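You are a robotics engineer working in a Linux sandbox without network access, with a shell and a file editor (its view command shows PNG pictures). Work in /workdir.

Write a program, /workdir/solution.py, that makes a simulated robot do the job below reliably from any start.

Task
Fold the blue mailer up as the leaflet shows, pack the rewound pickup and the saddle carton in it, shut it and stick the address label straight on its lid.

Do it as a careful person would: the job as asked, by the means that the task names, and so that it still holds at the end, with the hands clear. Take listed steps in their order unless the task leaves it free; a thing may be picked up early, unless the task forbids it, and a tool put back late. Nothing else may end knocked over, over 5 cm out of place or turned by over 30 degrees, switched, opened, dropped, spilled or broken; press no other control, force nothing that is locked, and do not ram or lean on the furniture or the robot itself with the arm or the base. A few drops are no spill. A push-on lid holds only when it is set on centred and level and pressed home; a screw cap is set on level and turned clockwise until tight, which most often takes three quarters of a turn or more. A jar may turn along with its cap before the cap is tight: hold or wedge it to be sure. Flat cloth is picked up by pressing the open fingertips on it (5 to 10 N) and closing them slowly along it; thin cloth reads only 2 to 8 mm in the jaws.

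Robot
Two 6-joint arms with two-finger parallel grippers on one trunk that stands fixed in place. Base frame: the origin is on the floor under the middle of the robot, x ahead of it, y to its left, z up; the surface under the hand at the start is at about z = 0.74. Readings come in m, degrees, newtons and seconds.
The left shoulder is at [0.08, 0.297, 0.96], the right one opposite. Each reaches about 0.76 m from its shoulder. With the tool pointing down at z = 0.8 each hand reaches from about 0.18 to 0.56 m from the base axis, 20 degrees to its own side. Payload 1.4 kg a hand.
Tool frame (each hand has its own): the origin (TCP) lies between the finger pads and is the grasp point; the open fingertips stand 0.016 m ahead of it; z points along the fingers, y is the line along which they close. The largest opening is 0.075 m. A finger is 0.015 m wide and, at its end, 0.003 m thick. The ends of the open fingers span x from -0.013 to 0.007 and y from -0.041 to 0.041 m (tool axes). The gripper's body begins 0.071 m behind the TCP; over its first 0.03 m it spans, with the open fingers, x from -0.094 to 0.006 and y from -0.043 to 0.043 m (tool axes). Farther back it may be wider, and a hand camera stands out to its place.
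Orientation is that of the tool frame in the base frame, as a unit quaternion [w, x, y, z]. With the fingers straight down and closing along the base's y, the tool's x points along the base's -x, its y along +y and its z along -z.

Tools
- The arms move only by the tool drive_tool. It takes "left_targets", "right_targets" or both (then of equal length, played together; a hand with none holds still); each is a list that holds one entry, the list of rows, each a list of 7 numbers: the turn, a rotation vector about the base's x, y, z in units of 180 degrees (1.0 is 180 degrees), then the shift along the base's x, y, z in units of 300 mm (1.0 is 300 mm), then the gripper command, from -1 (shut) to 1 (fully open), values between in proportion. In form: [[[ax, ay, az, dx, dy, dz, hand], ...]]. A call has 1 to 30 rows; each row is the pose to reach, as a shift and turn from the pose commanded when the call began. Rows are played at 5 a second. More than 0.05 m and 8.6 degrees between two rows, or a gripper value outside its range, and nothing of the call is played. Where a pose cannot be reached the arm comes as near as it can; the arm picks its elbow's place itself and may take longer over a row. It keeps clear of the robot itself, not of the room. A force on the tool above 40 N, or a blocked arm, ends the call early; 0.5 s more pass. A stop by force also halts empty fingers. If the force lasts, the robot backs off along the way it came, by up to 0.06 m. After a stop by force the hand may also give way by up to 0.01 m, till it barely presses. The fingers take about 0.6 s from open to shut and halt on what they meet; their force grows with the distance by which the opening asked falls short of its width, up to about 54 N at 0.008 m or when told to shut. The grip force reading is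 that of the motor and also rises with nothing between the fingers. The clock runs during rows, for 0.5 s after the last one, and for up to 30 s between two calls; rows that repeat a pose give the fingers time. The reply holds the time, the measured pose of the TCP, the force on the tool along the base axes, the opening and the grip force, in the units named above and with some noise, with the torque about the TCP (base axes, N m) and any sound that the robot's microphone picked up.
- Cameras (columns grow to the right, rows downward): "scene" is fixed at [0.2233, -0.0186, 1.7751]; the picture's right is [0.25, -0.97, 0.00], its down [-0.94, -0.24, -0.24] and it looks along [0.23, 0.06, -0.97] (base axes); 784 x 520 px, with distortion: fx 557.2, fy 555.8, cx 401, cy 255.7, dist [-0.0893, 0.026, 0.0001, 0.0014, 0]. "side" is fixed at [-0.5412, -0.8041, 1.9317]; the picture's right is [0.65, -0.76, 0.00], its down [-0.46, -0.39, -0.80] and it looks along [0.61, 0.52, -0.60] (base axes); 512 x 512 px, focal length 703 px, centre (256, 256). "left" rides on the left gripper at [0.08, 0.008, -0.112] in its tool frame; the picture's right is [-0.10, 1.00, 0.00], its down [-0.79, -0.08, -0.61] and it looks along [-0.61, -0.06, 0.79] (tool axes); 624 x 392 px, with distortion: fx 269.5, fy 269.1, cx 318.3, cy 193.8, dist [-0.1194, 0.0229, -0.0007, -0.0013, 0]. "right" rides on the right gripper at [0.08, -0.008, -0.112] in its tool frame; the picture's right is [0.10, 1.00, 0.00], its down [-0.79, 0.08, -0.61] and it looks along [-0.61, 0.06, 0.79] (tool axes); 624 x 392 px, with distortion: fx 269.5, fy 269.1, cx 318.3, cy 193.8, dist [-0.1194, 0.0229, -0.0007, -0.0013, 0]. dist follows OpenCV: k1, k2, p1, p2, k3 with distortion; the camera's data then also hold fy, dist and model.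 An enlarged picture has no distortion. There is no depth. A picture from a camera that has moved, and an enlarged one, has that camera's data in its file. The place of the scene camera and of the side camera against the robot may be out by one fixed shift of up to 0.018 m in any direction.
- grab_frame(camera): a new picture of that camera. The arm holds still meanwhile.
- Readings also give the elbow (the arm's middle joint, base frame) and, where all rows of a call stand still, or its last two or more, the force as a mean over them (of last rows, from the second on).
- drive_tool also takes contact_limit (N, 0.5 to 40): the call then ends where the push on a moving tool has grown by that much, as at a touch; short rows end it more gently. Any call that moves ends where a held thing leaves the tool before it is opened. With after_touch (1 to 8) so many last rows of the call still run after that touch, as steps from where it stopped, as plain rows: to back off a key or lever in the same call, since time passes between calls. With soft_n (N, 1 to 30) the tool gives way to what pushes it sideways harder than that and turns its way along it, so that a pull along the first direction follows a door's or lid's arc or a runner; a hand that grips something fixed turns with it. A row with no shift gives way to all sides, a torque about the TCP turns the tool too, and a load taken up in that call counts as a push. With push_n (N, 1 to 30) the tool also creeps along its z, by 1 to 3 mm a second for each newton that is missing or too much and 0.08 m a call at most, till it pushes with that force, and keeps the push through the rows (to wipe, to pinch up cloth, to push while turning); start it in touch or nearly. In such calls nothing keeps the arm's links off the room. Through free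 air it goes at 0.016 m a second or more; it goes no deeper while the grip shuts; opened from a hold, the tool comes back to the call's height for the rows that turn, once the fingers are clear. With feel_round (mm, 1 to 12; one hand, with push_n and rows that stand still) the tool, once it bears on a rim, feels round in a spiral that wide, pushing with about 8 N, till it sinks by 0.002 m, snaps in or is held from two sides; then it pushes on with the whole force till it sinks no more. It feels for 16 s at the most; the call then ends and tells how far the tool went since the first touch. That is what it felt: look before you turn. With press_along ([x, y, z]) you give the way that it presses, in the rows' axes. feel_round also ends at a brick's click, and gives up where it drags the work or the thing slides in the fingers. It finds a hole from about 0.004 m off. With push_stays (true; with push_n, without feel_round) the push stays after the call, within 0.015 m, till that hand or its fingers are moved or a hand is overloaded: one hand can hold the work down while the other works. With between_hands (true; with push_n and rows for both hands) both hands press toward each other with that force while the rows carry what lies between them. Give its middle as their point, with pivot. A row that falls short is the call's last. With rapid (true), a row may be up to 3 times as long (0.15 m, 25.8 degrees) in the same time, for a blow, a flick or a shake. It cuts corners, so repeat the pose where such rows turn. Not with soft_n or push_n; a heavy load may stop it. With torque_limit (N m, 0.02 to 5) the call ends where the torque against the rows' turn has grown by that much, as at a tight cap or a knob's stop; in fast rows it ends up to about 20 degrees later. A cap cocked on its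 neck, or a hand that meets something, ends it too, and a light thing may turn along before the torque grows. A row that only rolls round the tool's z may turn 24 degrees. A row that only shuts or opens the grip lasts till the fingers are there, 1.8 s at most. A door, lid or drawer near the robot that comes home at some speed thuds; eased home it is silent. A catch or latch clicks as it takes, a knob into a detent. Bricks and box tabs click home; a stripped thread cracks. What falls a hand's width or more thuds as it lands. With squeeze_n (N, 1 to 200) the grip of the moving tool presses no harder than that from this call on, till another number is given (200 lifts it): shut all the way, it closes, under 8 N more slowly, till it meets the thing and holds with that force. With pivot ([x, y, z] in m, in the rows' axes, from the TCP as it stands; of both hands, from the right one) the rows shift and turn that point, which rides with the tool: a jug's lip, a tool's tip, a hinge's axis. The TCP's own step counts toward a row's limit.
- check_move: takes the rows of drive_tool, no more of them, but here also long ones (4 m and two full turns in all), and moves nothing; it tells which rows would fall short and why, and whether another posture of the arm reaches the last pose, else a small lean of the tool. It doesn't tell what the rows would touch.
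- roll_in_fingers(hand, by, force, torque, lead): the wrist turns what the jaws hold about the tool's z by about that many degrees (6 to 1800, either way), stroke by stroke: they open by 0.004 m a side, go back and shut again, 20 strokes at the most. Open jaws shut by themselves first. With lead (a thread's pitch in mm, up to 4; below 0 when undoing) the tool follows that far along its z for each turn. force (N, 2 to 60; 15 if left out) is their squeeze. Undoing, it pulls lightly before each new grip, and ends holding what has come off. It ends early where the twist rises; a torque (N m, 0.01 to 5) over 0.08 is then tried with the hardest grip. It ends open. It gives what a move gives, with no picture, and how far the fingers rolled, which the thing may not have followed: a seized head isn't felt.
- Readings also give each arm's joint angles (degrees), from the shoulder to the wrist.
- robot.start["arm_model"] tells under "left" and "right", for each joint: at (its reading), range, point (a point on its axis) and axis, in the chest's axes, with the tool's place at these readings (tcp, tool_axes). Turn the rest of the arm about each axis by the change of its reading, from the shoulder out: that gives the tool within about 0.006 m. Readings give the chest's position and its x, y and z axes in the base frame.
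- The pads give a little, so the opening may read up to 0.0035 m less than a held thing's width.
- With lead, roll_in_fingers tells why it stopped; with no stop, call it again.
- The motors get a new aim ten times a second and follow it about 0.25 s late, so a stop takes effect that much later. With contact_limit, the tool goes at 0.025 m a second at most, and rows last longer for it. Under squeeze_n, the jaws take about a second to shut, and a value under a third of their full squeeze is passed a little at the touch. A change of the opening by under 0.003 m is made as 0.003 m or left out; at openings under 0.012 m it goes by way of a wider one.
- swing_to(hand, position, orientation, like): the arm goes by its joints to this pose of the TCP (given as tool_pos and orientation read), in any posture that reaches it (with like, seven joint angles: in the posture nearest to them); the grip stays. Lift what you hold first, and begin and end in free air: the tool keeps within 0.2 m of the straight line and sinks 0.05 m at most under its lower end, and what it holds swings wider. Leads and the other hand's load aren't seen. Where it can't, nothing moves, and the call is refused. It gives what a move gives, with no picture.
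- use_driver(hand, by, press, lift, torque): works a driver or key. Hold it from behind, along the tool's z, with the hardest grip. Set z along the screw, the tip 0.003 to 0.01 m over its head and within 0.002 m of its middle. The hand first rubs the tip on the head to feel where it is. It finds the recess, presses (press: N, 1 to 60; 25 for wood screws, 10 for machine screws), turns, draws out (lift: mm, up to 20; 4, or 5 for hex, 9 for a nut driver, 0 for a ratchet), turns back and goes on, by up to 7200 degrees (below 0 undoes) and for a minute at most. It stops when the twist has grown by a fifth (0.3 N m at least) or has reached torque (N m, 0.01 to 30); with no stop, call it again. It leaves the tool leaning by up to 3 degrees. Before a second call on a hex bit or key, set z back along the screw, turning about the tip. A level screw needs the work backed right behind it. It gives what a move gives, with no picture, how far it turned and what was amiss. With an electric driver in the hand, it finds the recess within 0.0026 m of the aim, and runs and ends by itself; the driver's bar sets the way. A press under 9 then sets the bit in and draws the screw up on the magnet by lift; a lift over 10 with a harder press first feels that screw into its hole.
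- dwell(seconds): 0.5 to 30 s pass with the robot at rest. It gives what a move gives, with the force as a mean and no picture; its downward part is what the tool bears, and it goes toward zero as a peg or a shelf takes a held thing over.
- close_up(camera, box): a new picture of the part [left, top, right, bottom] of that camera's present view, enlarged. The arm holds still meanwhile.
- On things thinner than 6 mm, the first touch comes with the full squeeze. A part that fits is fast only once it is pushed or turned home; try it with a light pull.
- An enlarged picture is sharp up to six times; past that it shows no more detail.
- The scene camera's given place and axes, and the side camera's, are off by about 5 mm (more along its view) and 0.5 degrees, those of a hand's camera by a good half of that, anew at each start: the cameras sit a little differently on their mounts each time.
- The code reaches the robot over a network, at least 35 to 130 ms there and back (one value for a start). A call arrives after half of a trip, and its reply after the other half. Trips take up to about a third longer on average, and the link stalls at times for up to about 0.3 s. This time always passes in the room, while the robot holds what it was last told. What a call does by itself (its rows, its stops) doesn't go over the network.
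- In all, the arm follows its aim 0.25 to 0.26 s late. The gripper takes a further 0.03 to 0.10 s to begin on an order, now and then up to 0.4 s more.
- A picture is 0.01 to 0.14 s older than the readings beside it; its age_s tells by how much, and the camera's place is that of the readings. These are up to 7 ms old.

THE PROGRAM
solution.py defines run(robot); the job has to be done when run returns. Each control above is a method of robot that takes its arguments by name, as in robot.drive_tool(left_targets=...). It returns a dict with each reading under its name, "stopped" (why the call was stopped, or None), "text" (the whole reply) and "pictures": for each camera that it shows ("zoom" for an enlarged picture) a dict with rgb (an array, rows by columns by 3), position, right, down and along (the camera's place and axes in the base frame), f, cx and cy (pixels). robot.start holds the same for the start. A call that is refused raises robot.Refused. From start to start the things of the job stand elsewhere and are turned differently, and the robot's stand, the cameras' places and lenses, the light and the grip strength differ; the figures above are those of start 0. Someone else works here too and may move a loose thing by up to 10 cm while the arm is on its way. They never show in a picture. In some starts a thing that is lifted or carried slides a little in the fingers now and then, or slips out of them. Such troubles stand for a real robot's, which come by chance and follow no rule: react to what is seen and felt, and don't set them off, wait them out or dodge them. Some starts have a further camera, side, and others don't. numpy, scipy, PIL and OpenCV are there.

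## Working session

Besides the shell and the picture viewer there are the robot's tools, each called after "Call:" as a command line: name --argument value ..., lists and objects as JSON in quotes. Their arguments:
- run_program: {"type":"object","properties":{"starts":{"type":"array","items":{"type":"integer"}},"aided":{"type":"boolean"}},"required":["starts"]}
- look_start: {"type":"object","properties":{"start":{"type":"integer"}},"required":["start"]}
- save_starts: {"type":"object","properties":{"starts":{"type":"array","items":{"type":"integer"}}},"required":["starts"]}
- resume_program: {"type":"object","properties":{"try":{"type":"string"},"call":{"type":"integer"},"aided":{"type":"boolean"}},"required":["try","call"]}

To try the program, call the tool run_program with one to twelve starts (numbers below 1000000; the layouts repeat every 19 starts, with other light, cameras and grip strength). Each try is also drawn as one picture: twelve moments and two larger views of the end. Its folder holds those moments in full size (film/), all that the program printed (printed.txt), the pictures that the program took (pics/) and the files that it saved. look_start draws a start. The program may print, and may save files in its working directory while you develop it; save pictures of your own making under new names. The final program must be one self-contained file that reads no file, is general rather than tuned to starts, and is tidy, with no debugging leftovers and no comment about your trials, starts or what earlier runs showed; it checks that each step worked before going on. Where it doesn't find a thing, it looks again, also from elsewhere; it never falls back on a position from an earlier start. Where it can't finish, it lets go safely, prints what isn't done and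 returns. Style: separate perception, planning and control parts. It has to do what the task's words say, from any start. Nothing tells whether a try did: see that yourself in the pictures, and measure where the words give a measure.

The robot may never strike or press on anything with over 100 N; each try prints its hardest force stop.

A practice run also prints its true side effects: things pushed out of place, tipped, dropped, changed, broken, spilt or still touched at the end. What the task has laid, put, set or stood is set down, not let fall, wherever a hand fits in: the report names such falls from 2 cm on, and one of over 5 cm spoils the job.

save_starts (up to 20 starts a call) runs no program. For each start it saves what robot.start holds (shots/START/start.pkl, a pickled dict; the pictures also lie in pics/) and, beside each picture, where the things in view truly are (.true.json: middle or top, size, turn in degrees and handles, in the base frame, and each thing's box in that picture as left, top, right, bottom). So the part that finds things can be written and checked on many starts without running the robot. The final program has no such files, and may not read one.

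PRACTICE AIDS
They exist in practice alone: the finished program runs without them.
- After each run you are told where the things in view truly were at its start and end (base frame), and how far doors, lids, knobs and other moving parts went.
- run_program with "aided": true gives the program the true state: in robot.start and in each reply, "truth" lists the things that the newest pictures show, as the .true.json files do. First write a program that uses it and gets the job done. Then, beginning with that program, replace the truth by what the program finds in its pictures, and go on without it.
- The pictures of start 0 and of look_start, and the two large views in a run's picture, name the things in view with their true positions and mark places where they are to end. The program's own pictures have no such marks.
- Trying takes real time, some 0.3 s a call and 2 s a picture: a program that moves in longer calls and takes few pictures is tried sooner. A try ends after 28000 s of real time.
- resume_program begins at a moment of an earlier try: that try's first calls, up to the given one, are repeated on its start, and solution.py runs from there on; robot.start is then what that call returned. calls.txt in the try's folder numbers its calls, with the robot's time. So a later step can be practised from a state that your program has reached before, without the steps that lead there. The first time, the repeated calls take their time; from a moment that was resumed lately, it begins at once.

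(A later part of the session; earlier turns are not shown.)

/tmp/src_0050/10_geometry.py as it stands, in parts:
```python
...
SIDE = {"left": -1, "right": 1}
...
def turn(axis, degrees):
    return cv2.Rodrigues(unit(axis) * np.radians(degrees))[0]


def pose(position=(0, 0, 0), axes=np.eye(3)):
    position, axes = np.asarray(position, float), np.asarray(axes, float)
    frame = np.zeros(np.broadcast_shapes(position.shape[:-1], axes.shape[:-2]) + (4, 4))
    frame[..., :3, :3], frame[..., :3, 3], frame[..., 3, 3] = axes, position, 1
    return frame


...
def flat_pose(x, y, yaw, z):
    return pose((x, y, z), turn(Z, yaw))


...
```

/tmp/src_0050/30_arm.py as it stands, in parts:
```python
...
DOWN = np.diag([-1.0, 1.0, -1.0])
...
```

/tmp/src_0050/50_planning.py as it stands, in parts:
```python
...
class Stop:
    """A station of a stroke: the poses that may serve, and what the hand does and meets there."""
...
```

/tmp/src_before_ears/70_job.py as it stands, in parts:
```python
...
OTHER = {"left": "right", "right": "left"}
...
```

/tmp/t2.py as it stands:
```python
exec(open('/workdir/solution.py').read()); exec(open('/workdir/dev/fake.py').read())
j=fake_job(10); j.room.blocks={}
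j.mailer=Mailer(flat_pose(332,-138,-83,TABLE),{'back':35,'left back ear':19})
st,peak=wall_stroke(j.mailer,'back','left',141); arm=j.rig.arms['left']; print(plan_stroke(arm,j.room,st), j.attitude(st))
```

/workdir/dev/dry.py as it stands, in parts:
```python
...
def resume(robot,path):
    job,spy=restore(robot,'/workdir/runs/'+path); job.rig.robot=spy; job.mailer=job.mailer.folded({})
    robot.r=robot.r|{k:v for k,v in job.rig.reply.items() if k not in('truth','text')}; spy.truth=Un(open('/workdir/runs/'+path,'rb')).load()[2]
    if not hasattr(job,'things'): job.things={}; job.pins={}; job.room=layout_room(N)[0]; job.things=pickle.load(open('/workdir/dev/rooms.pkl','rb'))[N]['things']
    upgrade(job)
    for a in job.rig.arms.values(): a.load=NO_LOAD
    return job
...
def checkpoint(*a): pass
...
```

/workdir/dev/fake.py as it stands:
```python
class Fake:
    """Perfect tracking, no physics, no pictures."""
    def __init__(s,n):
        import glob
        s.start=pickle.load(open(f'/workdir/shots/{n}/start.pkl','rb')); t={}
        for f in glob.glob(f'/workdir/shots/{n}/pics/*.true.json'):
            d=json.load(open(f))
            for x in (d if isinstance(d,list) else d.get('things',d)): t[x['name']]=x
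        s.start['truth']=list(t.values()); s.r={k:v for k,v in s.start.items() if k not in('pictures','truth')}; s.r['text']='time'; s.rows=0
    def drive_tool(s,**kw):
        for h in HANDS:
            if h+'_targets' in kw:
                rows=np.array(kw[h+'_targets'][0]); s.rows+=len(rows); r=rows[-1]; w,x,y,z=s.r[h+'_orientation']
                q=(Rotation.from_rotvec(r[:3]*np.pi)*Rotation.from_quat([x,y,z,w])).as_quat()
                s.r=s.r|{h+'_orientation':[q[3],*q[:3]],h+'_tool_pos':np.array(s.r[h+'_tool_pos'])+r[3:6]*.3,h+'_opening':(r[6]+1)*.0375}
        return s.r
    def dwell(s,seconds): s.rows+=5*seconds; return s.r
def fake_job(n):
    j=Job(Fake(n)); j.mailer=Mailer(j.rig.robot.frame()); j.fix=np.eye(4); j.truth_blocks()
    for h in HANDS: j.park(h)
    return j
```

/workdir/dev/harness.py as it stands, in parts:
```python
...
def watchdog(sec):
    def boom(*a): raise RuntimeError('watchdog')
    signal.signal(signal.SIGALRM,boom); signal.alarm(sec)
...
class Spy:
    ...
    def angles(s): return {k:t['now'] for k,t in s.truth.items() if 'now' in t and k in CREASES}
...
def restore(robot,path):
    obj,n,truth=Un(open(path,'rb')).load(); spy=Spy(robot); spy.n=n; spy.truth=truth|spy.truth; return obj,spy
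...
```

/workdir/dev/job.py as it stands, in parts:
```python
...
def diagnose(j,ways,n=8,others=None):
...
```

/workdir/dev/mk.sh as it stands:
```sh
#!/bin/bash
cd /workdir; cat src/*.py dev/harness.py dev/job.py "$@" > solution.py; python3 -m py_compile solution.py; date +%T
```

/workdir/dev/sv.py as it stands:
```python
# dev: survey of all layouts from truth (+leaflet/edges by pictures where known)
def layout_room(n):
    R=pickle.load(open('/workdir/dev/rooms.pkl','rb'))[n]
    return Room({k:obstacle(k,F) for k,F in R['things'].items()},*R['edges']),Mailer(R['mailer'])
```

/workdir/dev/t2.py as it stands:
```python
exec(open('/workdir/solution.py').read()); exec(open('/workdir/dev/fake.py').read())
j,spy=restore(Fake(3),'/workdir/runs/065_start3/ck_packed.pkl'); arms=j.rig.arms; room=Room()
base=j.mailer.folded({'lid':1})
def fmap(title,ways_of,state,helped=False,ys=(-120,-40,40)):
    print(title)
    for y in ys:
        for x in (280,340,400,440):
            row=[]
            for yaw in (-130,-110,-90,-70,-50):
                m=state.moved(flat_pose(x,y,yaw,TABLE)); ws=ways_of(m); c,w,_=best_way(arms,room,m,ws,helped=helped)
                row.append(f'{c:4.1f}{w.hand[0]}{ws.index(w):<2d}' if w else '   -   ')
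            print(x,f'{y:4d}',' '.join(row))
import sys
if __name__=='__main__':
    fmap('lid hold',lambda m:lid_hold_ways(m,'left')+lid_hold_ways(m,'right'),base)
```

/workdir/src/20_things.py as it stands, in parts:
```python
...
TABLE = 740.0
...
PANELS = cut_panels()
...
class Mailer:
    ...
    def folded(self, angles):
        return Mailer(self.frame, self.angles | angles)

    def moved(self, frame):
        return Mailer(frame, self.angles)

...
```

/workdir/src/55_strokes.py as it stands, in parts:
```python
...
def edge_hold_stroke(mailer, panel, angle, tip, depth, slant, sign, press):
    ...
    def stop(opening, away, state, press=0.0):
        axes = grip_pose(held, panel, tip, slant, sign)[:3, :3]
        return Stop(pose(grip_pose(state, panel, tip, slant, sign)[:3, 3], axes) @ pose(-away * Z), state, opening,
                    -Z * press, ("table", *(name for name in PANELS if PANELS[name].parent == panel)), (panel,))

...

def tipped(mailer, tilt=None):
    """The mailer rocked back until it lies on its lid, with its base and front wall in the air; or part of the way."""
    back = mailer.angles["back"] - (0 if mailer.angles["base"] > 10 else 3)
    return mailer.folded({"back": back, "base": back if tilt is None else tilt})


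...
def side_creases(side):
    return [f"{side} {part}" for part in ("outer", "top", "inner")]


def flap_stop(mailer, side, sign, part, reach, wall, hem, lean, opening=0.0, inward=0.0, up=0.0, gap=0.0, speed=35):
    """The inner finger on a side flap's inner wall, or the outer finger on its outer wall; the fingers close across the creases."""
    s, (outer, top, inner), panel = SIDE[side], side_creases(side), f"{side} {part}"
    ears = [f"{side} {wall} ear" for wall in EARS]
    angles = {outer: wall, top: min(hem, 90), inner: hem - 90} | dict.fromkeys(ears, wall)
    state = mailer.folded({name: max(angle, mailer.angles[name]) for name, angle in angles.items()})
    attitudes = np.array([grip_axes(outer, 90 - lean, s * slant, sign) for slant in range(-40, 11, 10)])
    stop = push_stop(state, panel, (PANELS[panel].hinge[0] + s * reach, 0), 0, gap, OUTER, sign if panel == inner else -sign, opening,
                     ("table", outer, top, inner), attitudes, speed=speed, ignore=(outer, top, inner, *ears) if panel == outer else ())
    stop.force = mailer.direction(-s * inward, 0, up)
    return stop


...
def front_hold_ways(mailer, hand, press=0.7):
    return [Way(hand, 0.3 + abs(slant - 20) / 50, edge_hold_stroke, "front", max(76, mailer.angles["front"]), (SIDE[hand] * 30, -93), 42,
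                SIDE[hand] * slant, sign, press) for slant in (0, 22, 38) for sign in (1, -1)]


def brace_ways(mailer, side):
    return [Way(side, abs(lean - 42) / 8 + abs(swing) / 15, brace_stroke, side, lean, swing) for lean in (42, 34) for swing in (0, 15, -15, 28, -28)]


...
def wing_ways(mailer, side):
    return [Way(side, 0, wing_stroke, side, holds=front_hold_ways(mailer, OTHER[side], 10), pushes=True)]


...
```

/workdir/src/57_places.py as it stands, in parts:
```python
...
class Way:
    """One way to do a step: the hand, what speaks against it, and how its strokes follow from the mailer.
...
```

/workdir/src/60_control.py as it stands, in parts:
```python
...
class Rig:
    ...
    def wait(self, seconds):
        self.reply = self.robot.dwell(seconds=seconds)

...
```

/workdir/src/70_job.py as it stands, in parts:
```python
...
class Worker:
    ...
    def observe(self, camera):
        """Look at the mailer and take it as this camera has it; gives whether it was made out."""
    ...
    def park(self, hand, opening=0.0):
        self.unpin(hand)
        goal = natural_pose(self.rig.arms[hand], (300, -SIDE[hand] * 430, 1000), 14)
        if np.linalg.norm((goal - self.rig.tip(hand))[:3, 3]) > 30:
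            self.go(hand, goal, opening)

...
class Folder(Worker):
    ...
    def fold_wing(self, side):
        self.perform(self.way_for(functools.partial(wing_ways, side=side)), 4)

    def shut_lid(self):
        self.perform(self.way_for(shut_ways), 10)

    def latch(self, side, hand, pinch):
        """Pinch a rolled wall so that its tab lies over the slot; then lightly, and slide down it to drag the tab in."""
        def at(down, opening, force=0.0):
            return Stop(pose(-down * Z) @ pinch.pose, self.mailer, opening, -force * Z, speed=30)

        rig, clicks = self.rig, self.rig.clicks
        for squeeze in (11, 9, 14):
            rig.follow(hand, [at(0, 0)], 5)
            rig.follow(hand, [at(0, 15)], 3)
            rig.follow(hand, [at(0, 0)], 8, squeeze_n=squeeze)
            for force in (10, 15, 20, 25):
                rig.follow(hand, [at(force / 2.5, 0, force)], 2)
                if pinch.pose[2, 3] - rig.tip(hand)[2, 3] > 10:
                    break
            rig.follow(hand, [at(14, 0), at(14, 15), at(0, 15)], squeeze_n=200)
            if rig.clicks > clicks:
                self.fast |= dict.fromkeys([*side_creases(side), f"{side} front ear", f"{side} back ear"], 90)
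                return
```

Call:
resume_program --try "065_start3" --call 261 --aided true

```text
start 3: the program ran to its end; ended at 749 s after 24 calls; force stops 0; side effects: ret box lid is still touched; ret box left dust is still touched; picture: runs/068_start3/film.png
truly, at the start (base frame, m): blue mailer middle [0.355, -0.138, 0.741], turned -66.0 degrees; rewound pickup middle [0.29, 0.15, 0.748], turned 126.0 degrees; blue mailer inside top [0.358, -0.136, 0.743], turned -66.0 degrees; saddle carton middle [0.476, 0.147, 0.748], turned 41.0 degrees; address label middle [0.341, -0.446, 0.815], turned -94.0 degrees; blue mailer right front ear middle [0.325, -0.263, 0.741], turned to -0.0 degrees (shut 90.0, open 0.0); blue mailer front wall middle [0.282, -0.171, 0.741], turned to 0.0 degrees (shut 90.0, open 0.0); blue mailer right outer wall middle [0.401, -0.24, 0.741], turned to -0.0 degrees (shut 90.0, open 0.0); blue mailer right wall top middle [0.414, -0.27, 0.741], turned to -0.0 degrees (shut 90.0, open 0.0); blue mailer right inner wall middle [0.427, -0.298, 0.741], turned to -0.0 degrees (shut 90.0, open 0.0); label feeder middle [0.383, -0.45, 0.777], turned -94.0 degrees; blue mailer right back ear middle [0.469, -0.198, 0.741], turned to 0.0 degrees (shut 90.0, open 0.0); blue mailer left front ear middle [0.241, -0.077, 0.741], turned to -0.0 degrees (shut 90.0, open 0.0); blue mailer back wall middle [0.428, -0.104, 0.741], turned to -0.0 degrees (shut 90.0, open 0.0); blue mailer left outer wall middle [0.309, -0.035, 0.741], turned to -0.0 degrees (shut 90.0, open 0.0); blue mailer left wall top middle [0.295, -0.006, 0.741], turned to -0.0 degrees (shut 90.0, open 0.0)
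truly, at the end (base frame, m): blue mailer middle [0.401, -0.095, 0.741], turned -69.0 degrees; rewound pickup middle [0.386, -0.102, 0.752], turned 113.0 degrees; blue mailer inside top [0.405, -0.094, 0.743], turned -69.0 degrees; saddle carton middle [0.422, -0.088, 0.751], turned -68.0 degrees; address label middle [0.341, -0.446, 0.815], turned -94.0 degrees; blue mailer left lid wing middle [0.415, 0.01, 0.85], turned to -0.4 degrees (shut 90.0, open 0.0); blue mailer tuck flap middle [0.424, -0.086, 0.899], turned to 88.2 degrees (shut 90.0, open 0.0); blue mailer left wall top middle [0.372, -0.02, 0.8], turned to 87.5 degrees (shut 90.0, open 0.0); blue mailer lid middle [0.448, -0.077, 0.849], turned to 1.4 degrees (shut 90.0, open 0.0); blue mailer left inner wall middle [0.374, -0.024, 0.772], turned to 91.8 degrees (shut 90.0, open 0.0); blue mailer left outer wall middle [0.371, -0.017, 0.771], turned to 89.5 degrees (shut 90.0, open 0.0); blue mailer back wall middle [0.449, -0.076, 0.771], turned to 89.8 degrees (shut 90.0, open 0.0); blue mailer left front ear middle [0.345, -0.031, 0.769], turned to 89.4 degrees (shut 90.0, open 0.0); blue mailer right lid wing middle [0.482, -0.164, 0.85], turned to -0.3 degrees (shut 90.0, open 0.0); blue mailer right wall top middle [0.43, -0.17, 0.8], turned to 79.8 degrees (shut 90.0, open 0.0); blue mailer front wall middle [0.353, -0.114, 0.77], turned to 89.5 degrees (shut 90.0, open 0.0)
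truly, parts that move: blue mailer right front ear turns from 90 (shut) to 0 (open) degrees: -0 at the start, -0 to 89.4 on the way, 89.4 at the end; blue mailer front wall turns from 90 (shut) to 0 (open) degrees: 0 at the start, 0 to 89.5 on the way, 89.5 at the end; blue mailer right outer wall turns from 90 (shut) to 0 (open) degrees: -0 at the start, -0 to 89.6 on the way, 89.6 at the end; blue mailer right wall top turns from 90 (shut) to 0 (open) degrees: -0 at the start, -0 to 79.8 on the way, 79.8 at the end; blue mailer right inner wall turns from 90 (shut) to 0 (open) degrees: -0 at the start, -0 to 99.4 on the way, 99.4 at the end; blue mailer right back ear turns from 90 (shut) to 0 (open) degrees: 0 at the start, 0 to 0 on the way, 0 at the end; blue mailer left front ear turns from 90 (shut) to 0 (open) degrees: -0 at the start, -0 to 89.4 on the way, 89.4 at the end; blue mailer back wall turns from 90 (shut) to 0 (open) degrees: -0 at the start, -0 to 91 on the way, 89.8 at the end
way left edge_hold_stroke['lid',2,(-59,155),70,74,-1,3] 0s 74@-180c178
[263] seen l d[1,2,0]y-1 front=87 back=88
[264] 4/4 l[-61,53,109] e[-2,1,4] F[-1,-1,0] o2.2 M[-1,1]y-1t0 
[265] 1/1 l[-61,52,107] e[-2,1,3] F[-1,-1,3] o2.2 M[-1,1]y-1t0 
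way right tuck_stroke[10] 0s 12@-45c1
[267] seen r d[-3,0,0]y1 front=92 back=89
[268] 2/2 r[9,57,196] e[-1,1,-2] F[-1,4,2] o0.0 M[0,0]y-0t0 
[269] push 1.0N r[9,47,197] e[-1,4,-1] F[-2,10,2] o0.0 M[-1,-2]y-1t0 tuck=7/15
[270] push 1.4N r[10,46,196] e[0,3,-2] F[1,1,-1] o0.0 M[-1,-2]y-1t0 tuck=7/15
[271] push 2.2N r[10,37,195] e[0,6,1] F[0,3,1] o0.0 M[-1,-3]y-2t0 tuck=12/32
[272] push 2.9N r[10,36,195] e[0,4,1] F[-1,6,2] o0.0 M[0,-4]y-2t0 tuck=12/32
[273] push 3.4N r[10,35,195] e[0,3,1] F[0,3,1] o0.0 M[0,-4]y-2t0 tuck=13/32
[274] push 4.3N r[10,30,190] e[0,9,4] F[0,7,4] o0.0 M[0,-4]y-2t0 tuck=19/50
[275] push 5.5N r[10,29,190] e[0,7,3] F[0,7,6] o0.0 M[0,-4]y-2t0 tuck=19/50
[276] push 6.4N r[10,25,188] e[0,3,1] F[1,-1,2] o0.0 M[0,-4]y-2t0 tuck=25/50
[277] push 6.9N r[10,22,186] e[0,0,0] F[0,1,4] o0.0 M[0,-4]y-2t0 tuck=31/50
[278] push 7.5N r[10,9,166] e[0,-6,-10] F[0,4,5] o0.0 M[0,-4]y-2t0 tuck=73/68
[279] push 6.3N r[9,10,157] e[-1,-1,-7] F[0,3,5] o0.0 M[0,-4]y-2t0 tuck=91/86
[280] push 5.3N r[9,12,150] e[-1,0,1] F[0,-1,5] o0.0 M[0,-4]y-2t0 tuck=105/108
[281] push 6.5N r[11,23,137] e[1,6,0] F[1,-4,4] o0.0 M[0,-2]y-1t0 tuck=134/128
[282] push 6.0N r[11,37,132] e[1,10,5] F[0,-9,1] o0.0 M[1,1]y1t1 tuck=152/148
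[284] 4/4 r[12,12,176] e[2,-1,-4] F[0,-2,-2] o0.0 M[1,1]y1t0 tuck=88/83
[285] seen r d[4,3,1]y1 front=91 back=90 tuck=91?7
CK 285 285
```

```bash
cd /workdir; cat > dev/e36.py <<'E'
def run(robot):
    watchdog(900)
    j=resume(robot,'068_start3/ck_285.pkl'); rig=j.rig; spy=rig.robot; j.every=4; j.cheat=1
    j.fold_wing('left'); j.fold_wing('right')
E
dev/mk.sh dev/e36.py; timeout 500 python3 dev/dry.py 3 2>&1 | cut -c1-220 | tail -40
```

```text
01:06:46
cost inf
l ['left'] 13 1.0
Traceback (most recent call last):
  File "/workdir/dev/dry.py", line 21, in <module>
    f=Fake(N); run(f); print('sim s',f.rows/5)
               ~~~^^^
  File "<string>", line 2352, in run
  File "<string>", line 2152, in fold_wing
  File "<string>", line 2291, in way_for
  File "<string>", line 1985, in way_for
Trouble: no place for the mailer where the card can be reached
```

Call:
resume_program --try "068_start3" --call 285 --aided true

```text
start 3: the program crashed; ended at 749 s after 0 calls; force stops 0; side effects: ret box lid is still touched; ret box left dust is still touched; picture: runs/069_start3/film.png
truly, at the start (base frame, m): blue mailer middle [0.355, -0.138, 0.741], turned -66.0 degrees; rewound pickup middle [0.29, 0.15, 0.748], turned 126.0 degrees; blue mailer inside top [0.358, -0.136, 0.743], turned -66.0 degrees; saddle carton middle [0.476, 0.147, 0.748], turned 41.0 degrees; address label middle [0.341, -0.446, 0.815], turned -94.0 degrees; blue mailer right front ear middle [0.325, -0.263, 0.741], turned to -0.0 degrees (shut 90.0, open 0.0); blue mailer front wall middle [0.282, -0.171, 0.741], turned to 0.0 degrees (shut 90.0, open 0.0); blue mailer right outer wall middle [0.401, -0.24, 0.741], turned to -0.0 degrees (shut 90.0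, open 0.0); blue mailer right wall top middle [0.414, -0.27, 0.741], turned to -0.0 degrees (shut 90.0, open 0.0); blue mailer right inner wall middle [0.427, -0.298, 0.741], turned to -0.0 degrees (shut 90.0, open 0.0); label feeder middle [0.383, -0.45, 0.777], turned -94.0 degrees; blue mailer right back ear middle [0.469, -0.198, 0.741], turned to 0.0 degrees (shut 90.0, open 0.0); blue mailer left front ear middle [0.241, -0.077, 0.741], turned to -0.0 degrees (shut 90.0, open 0.0); blue mailer back wall middle [0.428, -0.104, 0.741], turned to -0.0 degrees (shut 90.0, open 0.0); blue mailer left outer wall middle [0.309, -0.035, 0.741], turned to -0.0 degrees (shut 90.0, open 0.0); blue mailer left wall top middle [0.295, -0.006, 0.741], turned to -0.0 degrees (shut 90.0, open 0.0)
truly, at the end (base frame, m): blue mailer middle [0.401, -0.095, 0.741], turned -69.0 degrees; rewound pickup middle [0.386, -0.102, 0.752], turned 113.0 degrees; blue mailer inside top [0.405, -0.094, 0.743], turned -69.0 degrees; saddle carton middle [0.422, -0.088, 0.751], turned -68.0 degrees; address label middle [0.341, -0.446, 0.815], turned -94.0 degrees; blue mailer left lid wing middle [0.415, 0.01, 0.85], turned to -0.4 degrees (shut 90.0, open 0.0); blue mailer tuck flap middle [0.424, -0.086, 0.899], turned to 88.2 degrees (shut 90.0, open 0.0); blue mailer left wall top middle [0.372, -0.02, 0.8], turned to 87.5 degrees (shut 90.0, open 0.0); blue mailer lid middle [0.448, -0.077, 0.849], turned to 1.4 degrees (shut 90.0, open 0.0); blue mailer left inner wall middle [0.374, -0.024, 0.772], turned to 91.8 degrees (shut 90.0, open 0.0); blue mailer left outer wall middle [0.371, -0.017, 0.771], turned to 89.5 degrees (shut 90.0, open 0.0); blue mailer back wall middle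 [0.449, -0.076, 0.771], turned to 89.8 degrees (shut 90.0, open 0.0); blue mailer left front ear middle [0.345, -0.031, 0.769], turned to 89.4 degrees (shut 90.0, open 0.0); blue mailer right lid wing middle [0.482, -0.164, 0.85], turned to -0.3 degrees (shut 90.0, open 0.0); blue mailer right wall top middle [0.43, -0.17, 0.8], turned to 79.8 degrees (shut 90.0, open 0.0); blue mailer front wall middle [0.353, -0.114, 0.77], turned to 89.5 degrees (shut 90.0, open 0.0)
truly, parts that move: blue mailer right front ear turns from 90 (shut) to 0 (open) degrees: -0 at the start, -0 to 89.4 on the way, 89.4 at the end; blue mailer front wall turns from 90 (shut) to 0 (open) degrees: 0 at the start, 0 to 89.5 on the way, 89.5 at the end; blue mailer right outer wall turns from 90 (shut) to 0 (open) degrees: -0 at the start, -0 to 89.6 on the way, 89.6 at the end; blue mailer right wall top turns from 90 (shut) to 0 (open) degrees: -0 at the start, -0 to 79.8 on the way, 79.8 at the end; blue mailer right inner wall turns from 90 (shut) to 0 (open) degrees: -0 at the start, -0 to 99.4 on the way, 99.4 at the end; blue mailer right back ear turns from 90 (shut) to 0 (open) degrees: 0 at the start, 0 to 0 on the way, 0 at the end; blue mailer left front ear turns from 90 (shut) to 0 (open) degrees: -0 at the start, -0 to 89.4 on the way, 89.4 at the end; blue mailer back wall turns from 90 (shut) to 0 (open) degrees: -0 at the start, -0 to 91 on the way, 89.8 at the end
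cost inf
l ['left'] 13 1.0
Traceback (most recent call last):
  File "solution.py", line 2352, in run
    j.fold_wing('left'); j.fold_wing('right')
    ~~~~~~~~~~~^^^^^^^^
  File "solution.py", line 2152, in fold_wing
    self.perform(self.way_for(functools.partial(wing_ways, side=side)), 4)
                 ~~~~~~~~~~~~^^^^^^^^^^^^^^^^^^^^^^^^^^^^^^^^^^^^^^^^^
  File "solution.py", line 2291, in way_for
    w=Worker.way_for(s,*steps)
  File "solution.py", line 1985, in way_for
    raise Trouble("no place for the mailer where the card can be reached")
<run_path>.Trouble: no place for the mailer where the card can be reached
```

```bash
cd /workdir; python3 - <<'E'
p='src/55_strokes.py'; s=open(p).read()
s=s.replace('''def tipped(mailer''','''def side_hold_stroke(mailer, side, slant, sign, press):
    """Grip a rolled side wall from above, near its front end."""
    def stop(opening, away, press=0.0):
        grip = mailer.frame @ pose((SIDE[side] * 80, -20, 40), turn(X, slant) @ turn(Z, 90 * sign) @ DOWN)
        return Stop(grip @ pose(-away * Z), mailer, opening, -press * Z, ignore=side_parts(side))

    opened = [stop(34, away) for away in (0, 20, 42)]
    return opened[::-1] + [stop(0, 0)], [stop(0, 0, press)], [stop(0, 0)] + opened


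def tipped(mailer''')
s=s.replace('''def flap_stop(''','''def side_parts(side):
    return [*side_creases(side), f"{side} front ear", f"{side} back ear"]


def flap_stop(''')
s=s.replace("wing_stroke, side, holds=front_hold_ways(mailer, OTHER[side], 10)","wing_stroke, side, holds=side_hold_ways(OTHER[side], 12)")
s=s.replace('''def brace_ways(''','''def side_hold_ways(hand, press=0.7):
    return [Way(hand, 0.3 + abs(slant - 25) / 50, side_hold_stroke, hand, slant, sign, press) for slant in (12, 25, 38, 50) for sign in (1, -1)]


def brace_ways(''')
open(p,'w').write(s)
p='src/70_job.py'; s=open(p).read()
s=s.replace('''dict.fromkeys([*side_creases(side), f"{side} front ear", f"{side} back ear"], 90)''','dict.fromkeys(side_parts(side), 90)')
open(p,'w').write(s)
E
cat > dev/t3.py <<'E'
exec(open('/workdir/dev/t2.py').read().split("import sys")[0])
st=base.folded({'tuck':88,'left wing':88})
fmap('side hold L',lambda m:side_hold_ways('left'),st)
fmap('wing R helped',lambda m:wing_ways(m,'right'),st,True)
E
dev/mk.sh dev/e36.py; python3 dev/t3.py; timeout 500 python3 dev/dry.py 3 2>&1 | cut -c1-220 | tail -40
```

```text
01:11:43
side hold L
280 -120    -       -       -       -       -   
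340 -120    -       -       -       -       -   
400 -120    -       -       -       -       -   
440 -120    -       -       -       -       -   
280  -40    -       -       -       -       -   
340  -40    -       -       -       -       -   
400  -40    -       -       -       -       -   
440  -40    -       -       -       -       -   
280   40    -       -       -       -       -   
340   40    -       -       -       -       -   
400   40    -       -       -       -       -   
440   40    -       -       -       -       -   
wing R helped
280 -120    -       -       -       -       -   
340 -120    -       -       -       -       -   
400 -120    -       -       -       -       -   
440 -120    -       -       -       -       -   
280  -40    -       -       -       -       -   
340  -40    -       -       -       -       -   
400  -40    -       -       -       -       -   
440  -40    -       -       -       -       -   
280   40    -       -       -       -       -   
340   40    -       -       -       -       -   
400   40    -       -       -       -       -   
440   40    -       -       -       -       -   
cost inf
l ['left'] 13 1.0
Traceback (most recent call last):
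  File "/workdir/dev/dry.py", line 21, in <module>
    f=Fake(N); run(f); print('sim s',f.rows/5)
               ~~~^^^
  File "<string>", line 2370, in run
  File "<string>", line 2170, in fold_wing
  File "<string>", line 2309, in way_for
  File "<string>", line 2003, in way_for
Trouble: no place for the mailer where the card can be reached
```

```bash
cd /workdir; cat > dev/t3.py <<'E'
exec(open('/workdir/dev/t2.py').read().split("import sys")[0])
st=base.folded({'tuck':88,'left wing':88})
j.mailer=st.moved(flat_pose(380,-40,-90,TABLE)); j.room=room
diagnose(j,side_hold_ways('left'))
diagnose(j,side_hold_ways('right'))
diagnose(j,front_hold_ways(j.mailer,'right'))
E
python3 dev/t3.py
```

```text
l ['left', 25, 1, 0.7] 9 1=tuck:-19b74 2=tuck:-19b104 3=tuck:-19b104 4=tuck:-19b104 5=tuck:-19b104 6=tuck:-19b104 7=tuck:-19b74
l ['left', 25, -1, 0.7] 9 0=j5:-7 1=j5:-8 2=j5:-10 3=j5:-10 4=j5:-10 5=j5:-10 6=j5:-10
l ['left', 12, 1, 0.7] 9 0=tuck:-16b74 1=tuck:-14b104 2=tuck:-25b104 3=tuck:-25b104 4=tuck:-25b104 5=tuck:-25b104 6=tuck:-25b104
l ['left', 12, -1, 0.7] 9 0=j5:-12 1=j5:-12 2=j5:-13 3=j5:-13 4=j5:-13 5=j5:-13 6=j5:-13
l ['left', 38, 1, 0.7] 9 0=platform:-20b138 1=platform:-7b138 2=tuck:-8b74 3=tuck:-5b74 4=tuck:-5b74 5=tuck:-5b74 6=tuck:-8b74
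l ['left', 38, -1, 0.7] 9 0=j5:-4 1=j5:-6 2=j5:-9 3=j5:-9 4=j5:-9 5=j5:-9 6=j5:-9
l ['left', 50, 1, 0.7] 9 0=platform:-22b138 1=front:-4b19 2=front:-6b36 3=front:-6b36 4=front:-6b36 5=front:-6b36 6=front:-6b36
l ['left', 50, -1, 0.7] 9 0=j5:-3 1=j5:-7 2=j5:-10 3=j5:-10 4=j5:-10 5=j5:-10 6=j5:-10
r ['right', 25, 1, 0.7] 9 1=tuck:-19b74 2=tuck:-19b104 3=tuck:-19b104 4=tuck:-19b104 5=tuck:-19b104 6=tuck:-19b104 7=tuck:-19b74
r ['right', 25, -1, 0.7] 9 0=j5:-17 1=j5:-19 2=j5:-20 3=j5:-20 4=j5:-20 5=j5:-20 6=j5:-20
r ['right', 12, 1, 0.7] 9 0=tuck:-16b74 1=tuck:-14b104 2=tuck:-25b104 3=tuck:-25b104 4=tuck:-25b104 5=tuck:-25b104 6=tuck:-25b104
r ['right', 12, -1, 0.7] 9 0=j5:-22 1=j5:-23 2=j5:-23 3=j5:-23 4=j5:-23 5=j5:-23 6=j5:-23
r ['right', 38, 1, 0.7] 9 0=platform:-20b138 1=platform:-7b138 2=tuck:-8b74 3=tuck:-5b74 4=tuck:-5b74 5=tuck:-5b74 6=tuck:-8b74
r ['right', 38, -1, 0.7] 9 0=j5:-14 1=j5:-17 2=j5:-19 3=j5:-19 4=j5:-19 5=j5:-19 6=j5:-19
r ['right', 50, 1, 0.7] 9 0=platform:-22b138 1=front:-4b19 2=front:-6b36 3=front:-6b36 4=front:-6b36 5=front:-6b36 6=front:-6b36
r ['right', 50, -1, 0.7] 9 0=j5:-13 1=j5:-17 2=j5:-21 3=j5:-21 4=j5:-21 5=j5:-21 6=j5:-21
r ['front', np.float64(88.34007163037202), (30, -93), 42, 22, -1, 0.7] 9 1.1
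r ['front', np.float64(88.34007163037202), (30, -93), 42, 38, -1, 0.7] 9 1.0
r ['front', np.float64(88.34007163037202), (30, -93), 42, 0, -1, 0.7] 9 0.8
r ['front', np.float64(88.34007163037202), (30, -93), 42, 22, 1, 0.7] 9 1=j5:3 2=j5:2 3=j5:2 4=j5:2 5=j5:2 6=j5:2 7=j5:3
r ['front', np.float64(88.34007163037202), (30, -93), 42, 38, 1, 0.7] 9 1=rt:-3b27 2=rt:-10b47 3=rt:-11b47 4=rt:-11b47 5=rt:-11b47 6=rt:-10b47 7=rt:-3b27
r ['front', np.float64(88.34007163037202), (30, -93), 42, 0, 1, 0.7] 9 0=j5:-7 1=j5:-7 2=j5:-7 3=j5:-7 4=j5:-7 5=j5:-7 6=j5:-7
```

```bash
cd /workdir; python3 - <<'E'
p='src/55_strokes.py'; s=open(p).read()
a=s.index('def side_hold_stroke'); b=s.index('def tipped(')
s=s[:a]+s[b:]
a=s.index('def side_hold_ways'); b=s.index('def brace_ways(')
s=s[:a]+s[b:]
s=s.replace("holds=side_hold_ways(OTHER[side], 12)","holds=front_hold_ways(mailer, OTHER[side], 12)")
open(p,'w').write(s)
E
dev/mk.sh dev/e36.py; cat > dev/t3.py <<'E'
exec(open('/workdir/dev/t2.py').read().split("import sys")[0])
j,spy=restore(Fake(3),'/workdir/runs/068_start3/ck_285.pkl'); print({k:round(v) for k,v in j.mailer.angles.items()})
diagnose(j,front_hold_ways(j.mailer,'right'))
st=base.folded({'tuck':88})
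fmap('wing L helped',lambda m:wing_ways(m,'left'),st,True)
E
python3 dev/t3.py
```

```text
01:14:13
{'base': 0, 'front': 90, 'back': 90, 'lid': 1, 'tuck': 88, 'left front ear': 90, 'left back ear': 90, 'left outer': 90, 'left top': 90, 'left inner': 90, 'left wing': 0, 'right front ear': 90, 'right back ear': 90, 'right outer': 90, 'right top': 90, 'right inner': 90, 'right wing': 0}
r ['front', 89.5, (30, -93), 42, 0, 1, 0.7] 9 0=tuck:-5b74 1=tuck:-3b104 7=tuck:-3b104 8=tuck:-5b74
r ['front', 89.5, (30, -93), 42, 0, -1, 0.7] 9 0=tuck:-5b74 1=tuck:-3b104 7=tuck:-3b104 8=tuck:-5b74
r ['front', 89.5, (30, -93), 42, 22, 1, 0.7] 9 2=rt:-6b36 3=rt:-6b36 4=rt:-6b36 5=rt:-6b36 6=rt:-6b36
r ['front', 89.5, (30, -93), 42, 38, 1, 0.7] 9 1=rt:-4b27 2=rt:-11b47 3=rt:-11b47 4=rt:-11b47 5=rt:-11b47 6=rt:-11b47 7=rt:-4b27
r ['front', 89.5, (30, -93), 42, 38, -1, 0.7] 9 1=tuck:-5b74 2=tuck:-4b104 3=tuck:-4b104 4=tuck:-4b104 5=tuck:-4b104 6=tuck:-4b104 7=tuck:-5b74
r ['front', 89.5, (30, -93), 42, 22, -1, 0.7] 9 0=tuck:-4b74 1=tuck:-5b74 2=tuck:-5b104 3=tuck:-5b104 4=tuck:-5b104 5=tuck:-5b104 6=tuck:-5b104
wing L helped
280 -120    -       -     6.0l0   3.0l0   4.8l0 
340 -120  2.7l0   2.4l0   2.4l0   2.6l0   2.8l0 
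400 -120  4.0l0   2.6l0   2.5l0   2.5l0   2.6l0 
440 -120  6.2l0   2.9l0   2.4l0   2.5l0   2.5l0 
280  -40    -       -     6.1l0   2.9l0   4.2l0 
340  -40  2.6l0   2.3l0   2.3l0   2.5l0   2.6l0 
400  -40  3.8l0   2.4l0   2.3l0   2.4l0   2.5l0 
440  -40  5.2l0   2.6l0   2.3l0   2.4l0   2.5l0 
280   40    -       -     5.9l0   2.8l0   6.9l0 
340   40  2.5l0   2.3l0   2.3l0   2.5l0   2.9l0 
400   40  3.3l0   2.4l0   2.3l0   2.4l0   2.5l0 
440   40  4.8l0   2.4l0   2.3l0   2.4l0   2.5l0 
```

```bash
cd /workdir; python3 - <<'E'
p='src/55_strokes.py'; s=open(p).read()
s=s.replace('"front", max(76, mailer.angles["front"]), (SIDE','"front", np.clip(mailer.angles["front"], 76, 83 if mailer.angles["tuck"] > 45 else 90), (SIDE')
open(p,'w').write(s)
E
dev/mk.sh dev/e36.py; timeout 500 python3 dev/dry.py 3 2>&1 | cut -c1-220 | tail -40
```

```text
01:15:32
way right edge_hold_stroke['front',83,(30,-93),42,22,-1,12] 0s 23@-17c3
way left wing_stroke['left'] 0s 24@150c-46 24@180c-48 36@-170c-50 48@-150c-50 60@-140c-47
way left edge_hold_stroke['front',83,(-30,-93),42,-22,1,12] 0s 23@-163c177
way right wing_stroke['right'] 0s 48@-15c154 36@-10c155
sim s 51.2
```

Call:
resume_program --try "068_start3" --call 285 --aided true

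```text
start 3: the program ran to its end; ended at 831 s after 40 calls; force stops 0; side effects: ret box front is still touched; picture: runs/070_start3/film.png
truly, at the start (base frame, m): blue mailer middle [0.355, -0.138, 0.741], turned -66.0 degrees; rewound pickup middle [0.29, 0.15, 0.748], turned 126.0 degrees; blue mailer inside top [0.358, -0.136, 0.743], turned -66.0 degrees; saddle carton middle [0.476, 0.147, 0.748], turned 41.0 degrees; address label middle [0.341, -0.446, 0.815], turned -94.0 degrees; blue mailer right front ear middle [0.325, -0.263, 0.741], turned to -0.0 degrees (shut 90.0, open 0.0); blue mailer front wall middle [0.282, -0.171, 0.741], turned to 0.0 degrees (shut 90.0, open 0.0); blue mailer right outer wall middle [0.401, -0.24, 0.741], turned to -0.0 degrees (shut 90.0, open 0.0); blue mailer right wall top middle [0.414, -0.27, 0.741], turned to -0.0 degrees (shut 90.0, open 0.0); blue mailer right inner wall middle [0.427, -0.298, 0.741], turned to -0.0 degrees (shut 90.0, open 0.0); label feeder middle [0.383, -0.45, 0.777], turned -94.0 degrees; blue mailer right back ear middle [0.469, -0.198, 0.741], turned to 0.0 degrees (shut 90.0, open 0.0); blue mailer left front ear middle [0.241, -0.077, 0.741], turned to -0.0 degrees (shut 90.0, open 0.0); blue mailer back wall middle [0.428, -0.104, 0.741], turned to -0.0 degrees (shut 90.0, open 0.0); blue mailer left outer wall middle [0.309, -0.035, 0.741], turned to -0.0 degrees (shut 90.0, open 0.0); blue mailer left wall top middle [0.295, -0.006, 0.741], turned to -0.0 degrees (shut 90.0, open 0.0)
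truly, at the end (base frame, m): blue mailer middle [0.407, -0.092, 0.746], turned -69.0 degrees; rewound pickup middle [0.391, -0.099, 0.755], turned 114.0 degrees; blue mailer inside top [0.411, -0.091, 0.748], turned -69.0 degrees; saddle carton middle [0.434, -0.087, 0.758], turned -69.0 degrees; address label middle [0.341, -0.446, 0.815], turned -94.0 degrees; blue mailer right lid wing middle [0.454, -0.15, 0.857], turned to 94.3 degrees (shut 90.0, open 0.0); blue mailer front wall middle [0.356, -0.112, 0.77], turned to 88.0 degrees (shut 90.0, open 0.0); blue mailer left front ear middle [0.348, -0.029, 0.771], turned to 89.4 degrees (shut 90.0, open 0.0); blue mailer right wall top middle [0.431, -0.169, 0.804], turned to 79.8 degrees (shut 90.0, open 0.0); blue mailer left wall top middle [0.374, -0.019, 0.804], turned to 87.2 degrees (shut 90.0, open 0.0); blue mailer left inner wall middle [0.377, -0.022, 0.776], turned to 92.1 degrees (shut 90.0, open 0.0); blue mailer left outer wall middle [0.375, -0.015, 0.775], turned to 89.5 degrees (shut 90.0, open 0.0); blue mailer right back ear middle [0.461, -0.158, 0.776], turned to 89.4 degrees (shut 90.0, open 0.0); blue mailer right inner wall middle [0.432, -0.165, 0.777], turned to 99.3 degrees (shut 90.0, open 0.0); blue mailer right outer wall middle [0.435, -0.171, 0.775], turned to 89.6 degrees (shut 90.0, open 0.0); blue mailer lid middle [0.449, -0.076, 0.858], turned to -1.3 degrees (shut 90.0, open 0.0)
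truly, parts that move: blue mailer right front ear turns from 90 (shut) to 0 (open) degrees: -0 at the start, -0 to 89.5 on the way, 89.5 at the end; blue mailer front wall turns from 90 (shut) to 0 (open) degrees: 0 at the start, 0 to 90.6 on the way, 88 at the end; blue mailer right outer wall turns from 90 (shut) to 0 (open) degrees: -0 at the start, -0 to 89.6 on the way, 89.6 at the end; blue mailer right wall top turns from 90 (shut) to 0 (open) degrees: -0 at the start, -0 to 79.8 on the way, 79.8 at the end; blue mailer right inner wall turns from 90 (shut) to 0 (open) degrees: -0 at the start, -0 to 99.4 on the way, 99.3 at the end; blue mailer right back ear turns from 90 (shut) to 0 (open) degrees: 0 at the start, 0 to 89.5 on the way, 89.4 at the end; blue mailer left front ear turns from 90 (shut) to 0 (open) degrees: -0 at the start, -0 to 89.4 on the way, 89.4 at the end; blue mailer back wall turns from 90 (shut) to 0 (open) degrees: -0 at the start, -0 to 91.1 on the way, 90.7 at the end
y-1 front=88 back=90 tuck=89
[289] 4/4 r[29,-54,45] e[-1,2,2] F[0,3,2] o2.5 M[1,3]y-2t6 front=89/83
[290] 1/1 r[30,-56,44] e[0,1,2] F[1,1,14] o2.5 M[1,3]y-2t6 front=89/83
way left wing_stroke['left'] 0s 24@150c-46 24@180c-48 36@-170c-50 48@-150c-50 60@-140c-47 48@-135c-45
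[292] seen l d[3,-1,2]y-1 front=151!89 back=91 tuck=88
[293] 2/2 l[-111,60,104] e[-2,2,-1] F[2,3,-1] o0.0 M[-2,4]y-1t6 
[294] push 0.9N l[-110,44,105] e[-1,4,1] F[0,0,0] o0.0 M[-2,4]y-1t7 lw=6/22
[295] push 1.7N l[-109,41,106] e[0,1,2] F[1,3,1] o0.0 M[-2,4]y-1t7 lw=8/22
[296] push 2.5N l[-100,33,106] e[3,10,5] F[1,6,1] o0.0 M[-2,4]y-1t7 lw=20/45
[297] push 4.0N l[-99,28,106] e[4,5,5] F[0,3,1] o0.0 M[-2,4]y-1t7 lw=30/45
[298] push 5.0N l[-85,11,108] e[5,-3,7] F[1,6,-2] o0.0 M[-2,4]y-1t8 lw=74/70
[299] push 4.0N l[-69,16,112] e[6,2,8] F[-2,1,0] o0.0 M[-2,4]y-1t7 lw=108/95
[300] push 3.3N l[-55,25,115] e[3,6,8] F[0,1,0] o0.0 M[-2,4]y-1t5 lw=130/118
[301] push 2.7N l[-46,32,115] e[1,4,8] F[-2,-1,2] o0.0 M[-1,5]y-1t4 lid=-5/-3 lw=143/138
[302] push 2.2N l[-42,37,111] e[-2,1,5] F[-3,-4,-1] o0.0 M[-1,5]y-1t4 lid=-5/-4 lw=153/155
[304] 4/4 l[-96,15,104] e[-2,0,0] F[3,2,0] o0.0 M[-1,5]y-1t5 lw=88/88
[305] seen l d[0,3,8]y0 front=85 back=90 tuck=90 lw=88
CK 305 305
way left edge_hold_stroke['front',83,(-30,-93),42,-22,1,12] 0s 23@-163c177
[309] seen l d[0,0,-7]y1 front=88 back=89 tuck=90 lw=84
[310] 4/4 l[-31,-55,47] e[-1,2,5] F[-2,-1,1] o2.2 M[-1,4]y2t5 front=89/83
[311] 1/1 l[-32,-56,45] e[-2,1,3] F[2,1,12] o2.2 M[-1,3]y2t6 front=89/83
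way right wing_stroke['right'] 0s 48@-15c154 36@-10c155
[313] seen r d[-5,-1,4]y1 front=89 back=94!89 tuck=81 lw=88
[314] 2/2 r[108,62,101] e[-1,-2,-3] F[2,2,0] o0.0 M[4,4]y1t6 
[315] push 0.9N r[106,41,104] e[-2,1,0] F[4,7,-1] o0.0 M[4,4]y1t7 rw=10/22
[316] push 1.5N r[101,28,102] e[0,4,0] F[3,6,-1] o0.0 M[4,4]y1t8 rw=26/45
[317] push 2.7N r[95,22,102] e[5,6,-1] F[7,6,-1] o0.0 M[4,4]y1t8 rw=38/70
[318] push 4.3N r[91,19,102] e[1,3,-1] F[5,4,0] o0.0 M[4,4]y1t8 rw=50/70
[319] push 5.4N r[64,13,103] e[-11,-3,-2] F[4,1,0] o0.0 M[4,4]y1t6 rw=116/95 tuck=88/81
[320] push 3.0N r[54,20,105] e[-6,0,-2] F[3,1,-2] o0.0 M[4,4]y1t5 rw=133/118 tuck=88/81
[321] push 1.7N r[46,26,104] e[-3,-1,-3] F[0,-4,0] o0.0 M[3,4]y1t5 rw=148/138 tuck=88/81
[322] push 1.7N r[40,36,106] e[-1,0,0] F[-1,-7,0] o0.0 M[3,4]y1t5 rw=163/155 tuck=88/81
[324] 4/4 r[91,18,108] e[-3,1,3] F[-2,-2,0] o0.0 M[3,4]y1t5 rw=94/88 tuck=88/81
[325] seen r d[2,1,0]y0 front=88 back=91 tuck=80 lw=88 rw=94
CK 325 325
```

```bash
cd /workdir; python3 - <<'E'
p='src/55_strokes.py'; s=open(p).read()
s=s.replace('np.clip(mailer.angles["front"], 76, 83 if mailer.angles["tuck"] > 45 else 90)','np.clip(mailer.angles["front"], 76, 89)')
s=s.replace('''("table", *(name for name in PANELS if PANELS[name].parent == panel)), (panel,))''','''("table", "tuck", *(name for name in PANELS if PANELS[name].parent == panel)), (panel,))''')
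open(p,'w').write(s)
E
cat > dev/e37.py <<'E'
def run(robot):
    watchdog(900)
    j=resume(robot,'070_start3/ck_325.pkl'); rig=j.rig; spy=rig.robot; j.every=1; j.cheat=1
    j.park('left'); j.park('right'); j.observe('scene'); checkpoint(j,rig,'wings')
    j.shut_lid()
    rig.wait(5); j.park('right'); j.park('left'); j.observe('scene')
E
dev/mk.sh dev/e37.py; timeout 500 python3 dev/dry.py 3 2>&1 | cut -c1-220 | tail -40
```

```text
01:18:05
way right shut_stroke[0,-1] 0s 0@-180c-180 4@-90c-180 2@-90c180 22@-90c180 42@-90c180 0@-180c-180
sim s 45.8
```

Call:
resume_program --try "070_start3" --call 325 --aided true

```text
start 3: the program ran to its end; ended at 896 s after 28 calls; force stops 0; side effects: none; picture: runs/071_start3/film.png
truly, at the start (base frame, m): blue mailer middle [0.355, -0.138, 0.741], turned -66.0 degrees; rewound pickup middle [0.29, 0.15, 0.748], turned 126.0 degrees; blue mailer inside top [0.358, -0.136, 0.743], turned -66.0 degrees; saddle carton middle [0.476, 0.147, 0.748], turned 41.0 degrees; address label middle [0.341, -0.446, 0.815], turned -94.0 degrees; blue mailer right front ear middle [0.325, -0.263, 0.741], turned to -0.0 degrees (shut 90.0, open 0.0); blue mailer front wall middle [0.282, -0.171, 0.741], turned to 0.0 degrees (shut 90.0, open 0.0); blue mailer right outer wall middle [0.401, -0.24, 0.741], turned to -0.0 degrees (shut 90.0, open 0.0); blue mailer right wall top middle [0.414, -0.27, 0.741], turned to -0.0 degrees (shut 90.0, open 0.0); blue mailer right inner wall middle [0.427, -0.298, 0.741], turned to -0.0 degrees (shut 90.0, open 0.0); label feeder middle [0.383, -0.45, 0.777], turned -94.0 degrees; blue mailer right back ear middle [0.469, -0.198, 0.741], turned to 0.0 degrees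 (shut 90.0, open 0.0); blue mailer left front ear middle [0.241, -0.077, 0.741], turned to -0.0 degrees (shut 90.0, open 0.0); blue mailer back wall middle [0.428, -0.104, 0.741], turned to -0.0 degrees (shut 90.0, open 0.0); blue mailer left outer wall middle [0.309, -0.035, 0.741], turned to -0.0 degrees (shut 90.0, open 0.0); blue mailer left wall top middle [0.295, -0.006, 0.741], turned to -0.0 degrees (shut 90.0, open 0.0)
truly, at the end (base frame, m): blue mailer middle [0.291, -0.295, 0.741], turned -10.0 degrees; rewound pickup middle [0.29, -0.321, 0.752], turned 150.0 degrees; blue mailer inside top [0.292, -0.291, 0.743], turned -10.0 degrees; saddle carton middle [0.324, -0.29, 0.751], turned -18.0 degrees; address label middle [0.341, -0.446, 0.815], turned -94.0 degrees; blue mailer tuck flap middle [0.295, -0.27, 0.907], turned to 70.7 degrees (shut 90.0, open 0.0); blue mailer right lid wing middle [0.366, -0.278, 0.849], turned to 93.5 degrees (shut 90.0, open 0.0); blue mailer lid middle [0.3, -0.245, 0.849], turned to 1.4 degrees (shut 90.0, open 0.0); blue mailer left lid wing middle [0.224, -0.254, 0.849], turned to 87.8 degrees (shut 90.0, open 0.0); blue mailer right wall top middle [0.37, -0.308, 0.8], turned to 80.0 degrees (shut 90.0, open 0.0); blue mailer front wall middle [0.283, -0.346, 0.77], turned to 89.5 degrees (shut 90.0, open 0.0); label feeder middle [0.383, -0.45, 0.777], turned -94.0 degrees; blue mailer left wall top middle [0.212, -0.281, 0.8], turned to 86.5 degrees (shut 90.0, open 0.0); blue mailer right inner wall middle [0.367, -0.307, 0.773], turned to 99.2 degrees (shut 90.0, open 0.0); blue mailer right outer wall middle [0.374, -0.308, 0.771], turned to 89.6 degrees (shut 90.0, open 0.0); blue mailer left inner wall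 middle [0.216, -0.282, 0.772], turned to 92.7 degrees (shut 90.0, open 0.0)
truly, parts that move: blue mailer right front ear turns from 90 (shut) to 0 (open) degrees: -0 at the start, -0 to -0 on the way, -0 at the end; blue mailer front wall turns from 90 (shut) to 0 (open) degrees: 0 at the start, 0 to 90.6 on the way, 89.5 at the end; blue mailer right outer wall turns from 90 (shut) to 0 (open) degrees: -0 at the start, -0 to 89.6 on the way, 89.6 at the end; blue mailer right wall top turns from 90 (shut) to 0 (open) degrees: -0 at the start, -0 to 80 on the way, 80 at the end; blue mailer right inner wall turns from 90 (shut) to 0 (open) degrees: -0 at the start, -0 to 99.4 on the way, 99.2 at the end; blue mailer right back ear turns from 90 (shut) to 0 (open) degrees: 0 at the start, 0 to 0 on the way, 0 at the end; blue mailer left front ear turns from 90 (shut) to 0 (open) degrees: -0 at the start, -0 to 89.4 on the way, 89.4 at the end; blue mailer back wall turns from 90 (shut) to 0 (open) degrees: -0 at the start, -0 to 91.3 on the way, 89.8 at the end
[329] seen s d[-1,-1,-1]y0 front=88 back=90 tuck=86 lw=85 rw=98
CK wings 329
way right shut_stroke[0,-1] 0s 0@-180c-180 4@-90c180 1@-90c180 21@-90c-180 41@-90c180 0@-180c-180
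[331] seen r d[1,4,-4]y-0 front=90 back=90 tuck=93!88 lw=85 rw=94
[332] 1/3 r[0,27,175] e[0,-2,1] F[1,-3,-1] o70.6 M[0,0]y-0t0 
[333] 2/3 r[0,31,132] e[0,1,4] F[-1,1,2] o70.6 M[0,0]y-0t0 
[334] 3/3 r[0,20,127] e[0,1,-2] F[0,2,0] o70.6 M[0,0]y-0t0 
[335] 1/11 r[-1,0,124] e[-1,0,-3] F[0,3,0] o70.6 M[-1,-10]y-1t0 lid=4/15
[336] 2/11 r[-2,-20,116] e[-2,-3,-2] F[0,4,0] o70.6 M[-1,-31]y-0t0 lid=3/30
[337] 3/11 r[-1,-33,105] e[-1,-1,-2] F[0,3,-1] o70.6 M[-1,-43]y-1t0 lid=4/45
[338] 4/11 r[-1,-25,107] e[-1,-7,-2] F[0,-5,-1] o48.2 M[-2,-58]y-1t0 lid=-5/46 tuck=93/90
[339] 5/11 r[-1,-21,104] e[-1,-5,-1] F[0,2,1] o47.9 M[-2,-58]y-1t0 lid=-3/47 tuck=101/108
[340] 6/11 r[-1,-14,102] e[-1,-1,0] F[0,2,2] o47.9 M[-2,-58]y-1t0 lid=-1/49 tuck=110/124
[341] 7/11 r[-1,-5,101] e[-1,15,13] F[0,2,3] o47.9 M[-1,-58]y-1t0 lid=2/60 tuck=123/124
[342] 8/11 r[-1,-5,101] e[-1,20,26] F[1,-4,11] o47.5 M[-1,-57]y-1t3 lid=14/70 tuck=125/122
[343] 9/11 r[-2,-36,72] e[-2,3,2] F[0,-1,2] o55.1 M[-2,-64]y-1t0 lid=16/72 tuck=99/99
[344] 10/11 r[-1,-48,70] e[-1,3,2] F[-1,-1,2] o72.4 M[-1,-64]y-1t0 lid=7/78 tuck=98/96
[345] 11/11 r[0,-32,72] e[0,22,11] F[0,-1,9] o72.4 M[-2,-63]y-1t7 lid=2/90 tuck=102/90
[347] 1/2 r[-1,-33,74] e[-1,20,13] F[-1,1,5] o72.4 M[-1,-64]y-1t6 lid=1/90 tuck=101/90
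[348] 2/2 r[-1,-54,82] e[-1,0,-4] F[1,-1,-1] o72.4 M[0,-68]y-1t0 lid=3/90
[349] UNSEEN r d[0,0,0]y-0 front=89 back=89 lid=90?12!3 tuck=90 lw=88 rw=94
CK 349 349
[353] UNSEEN s d[0,0,0]y-0 front=90 back=90 tuck=88!71 lw=88 rw=94
```

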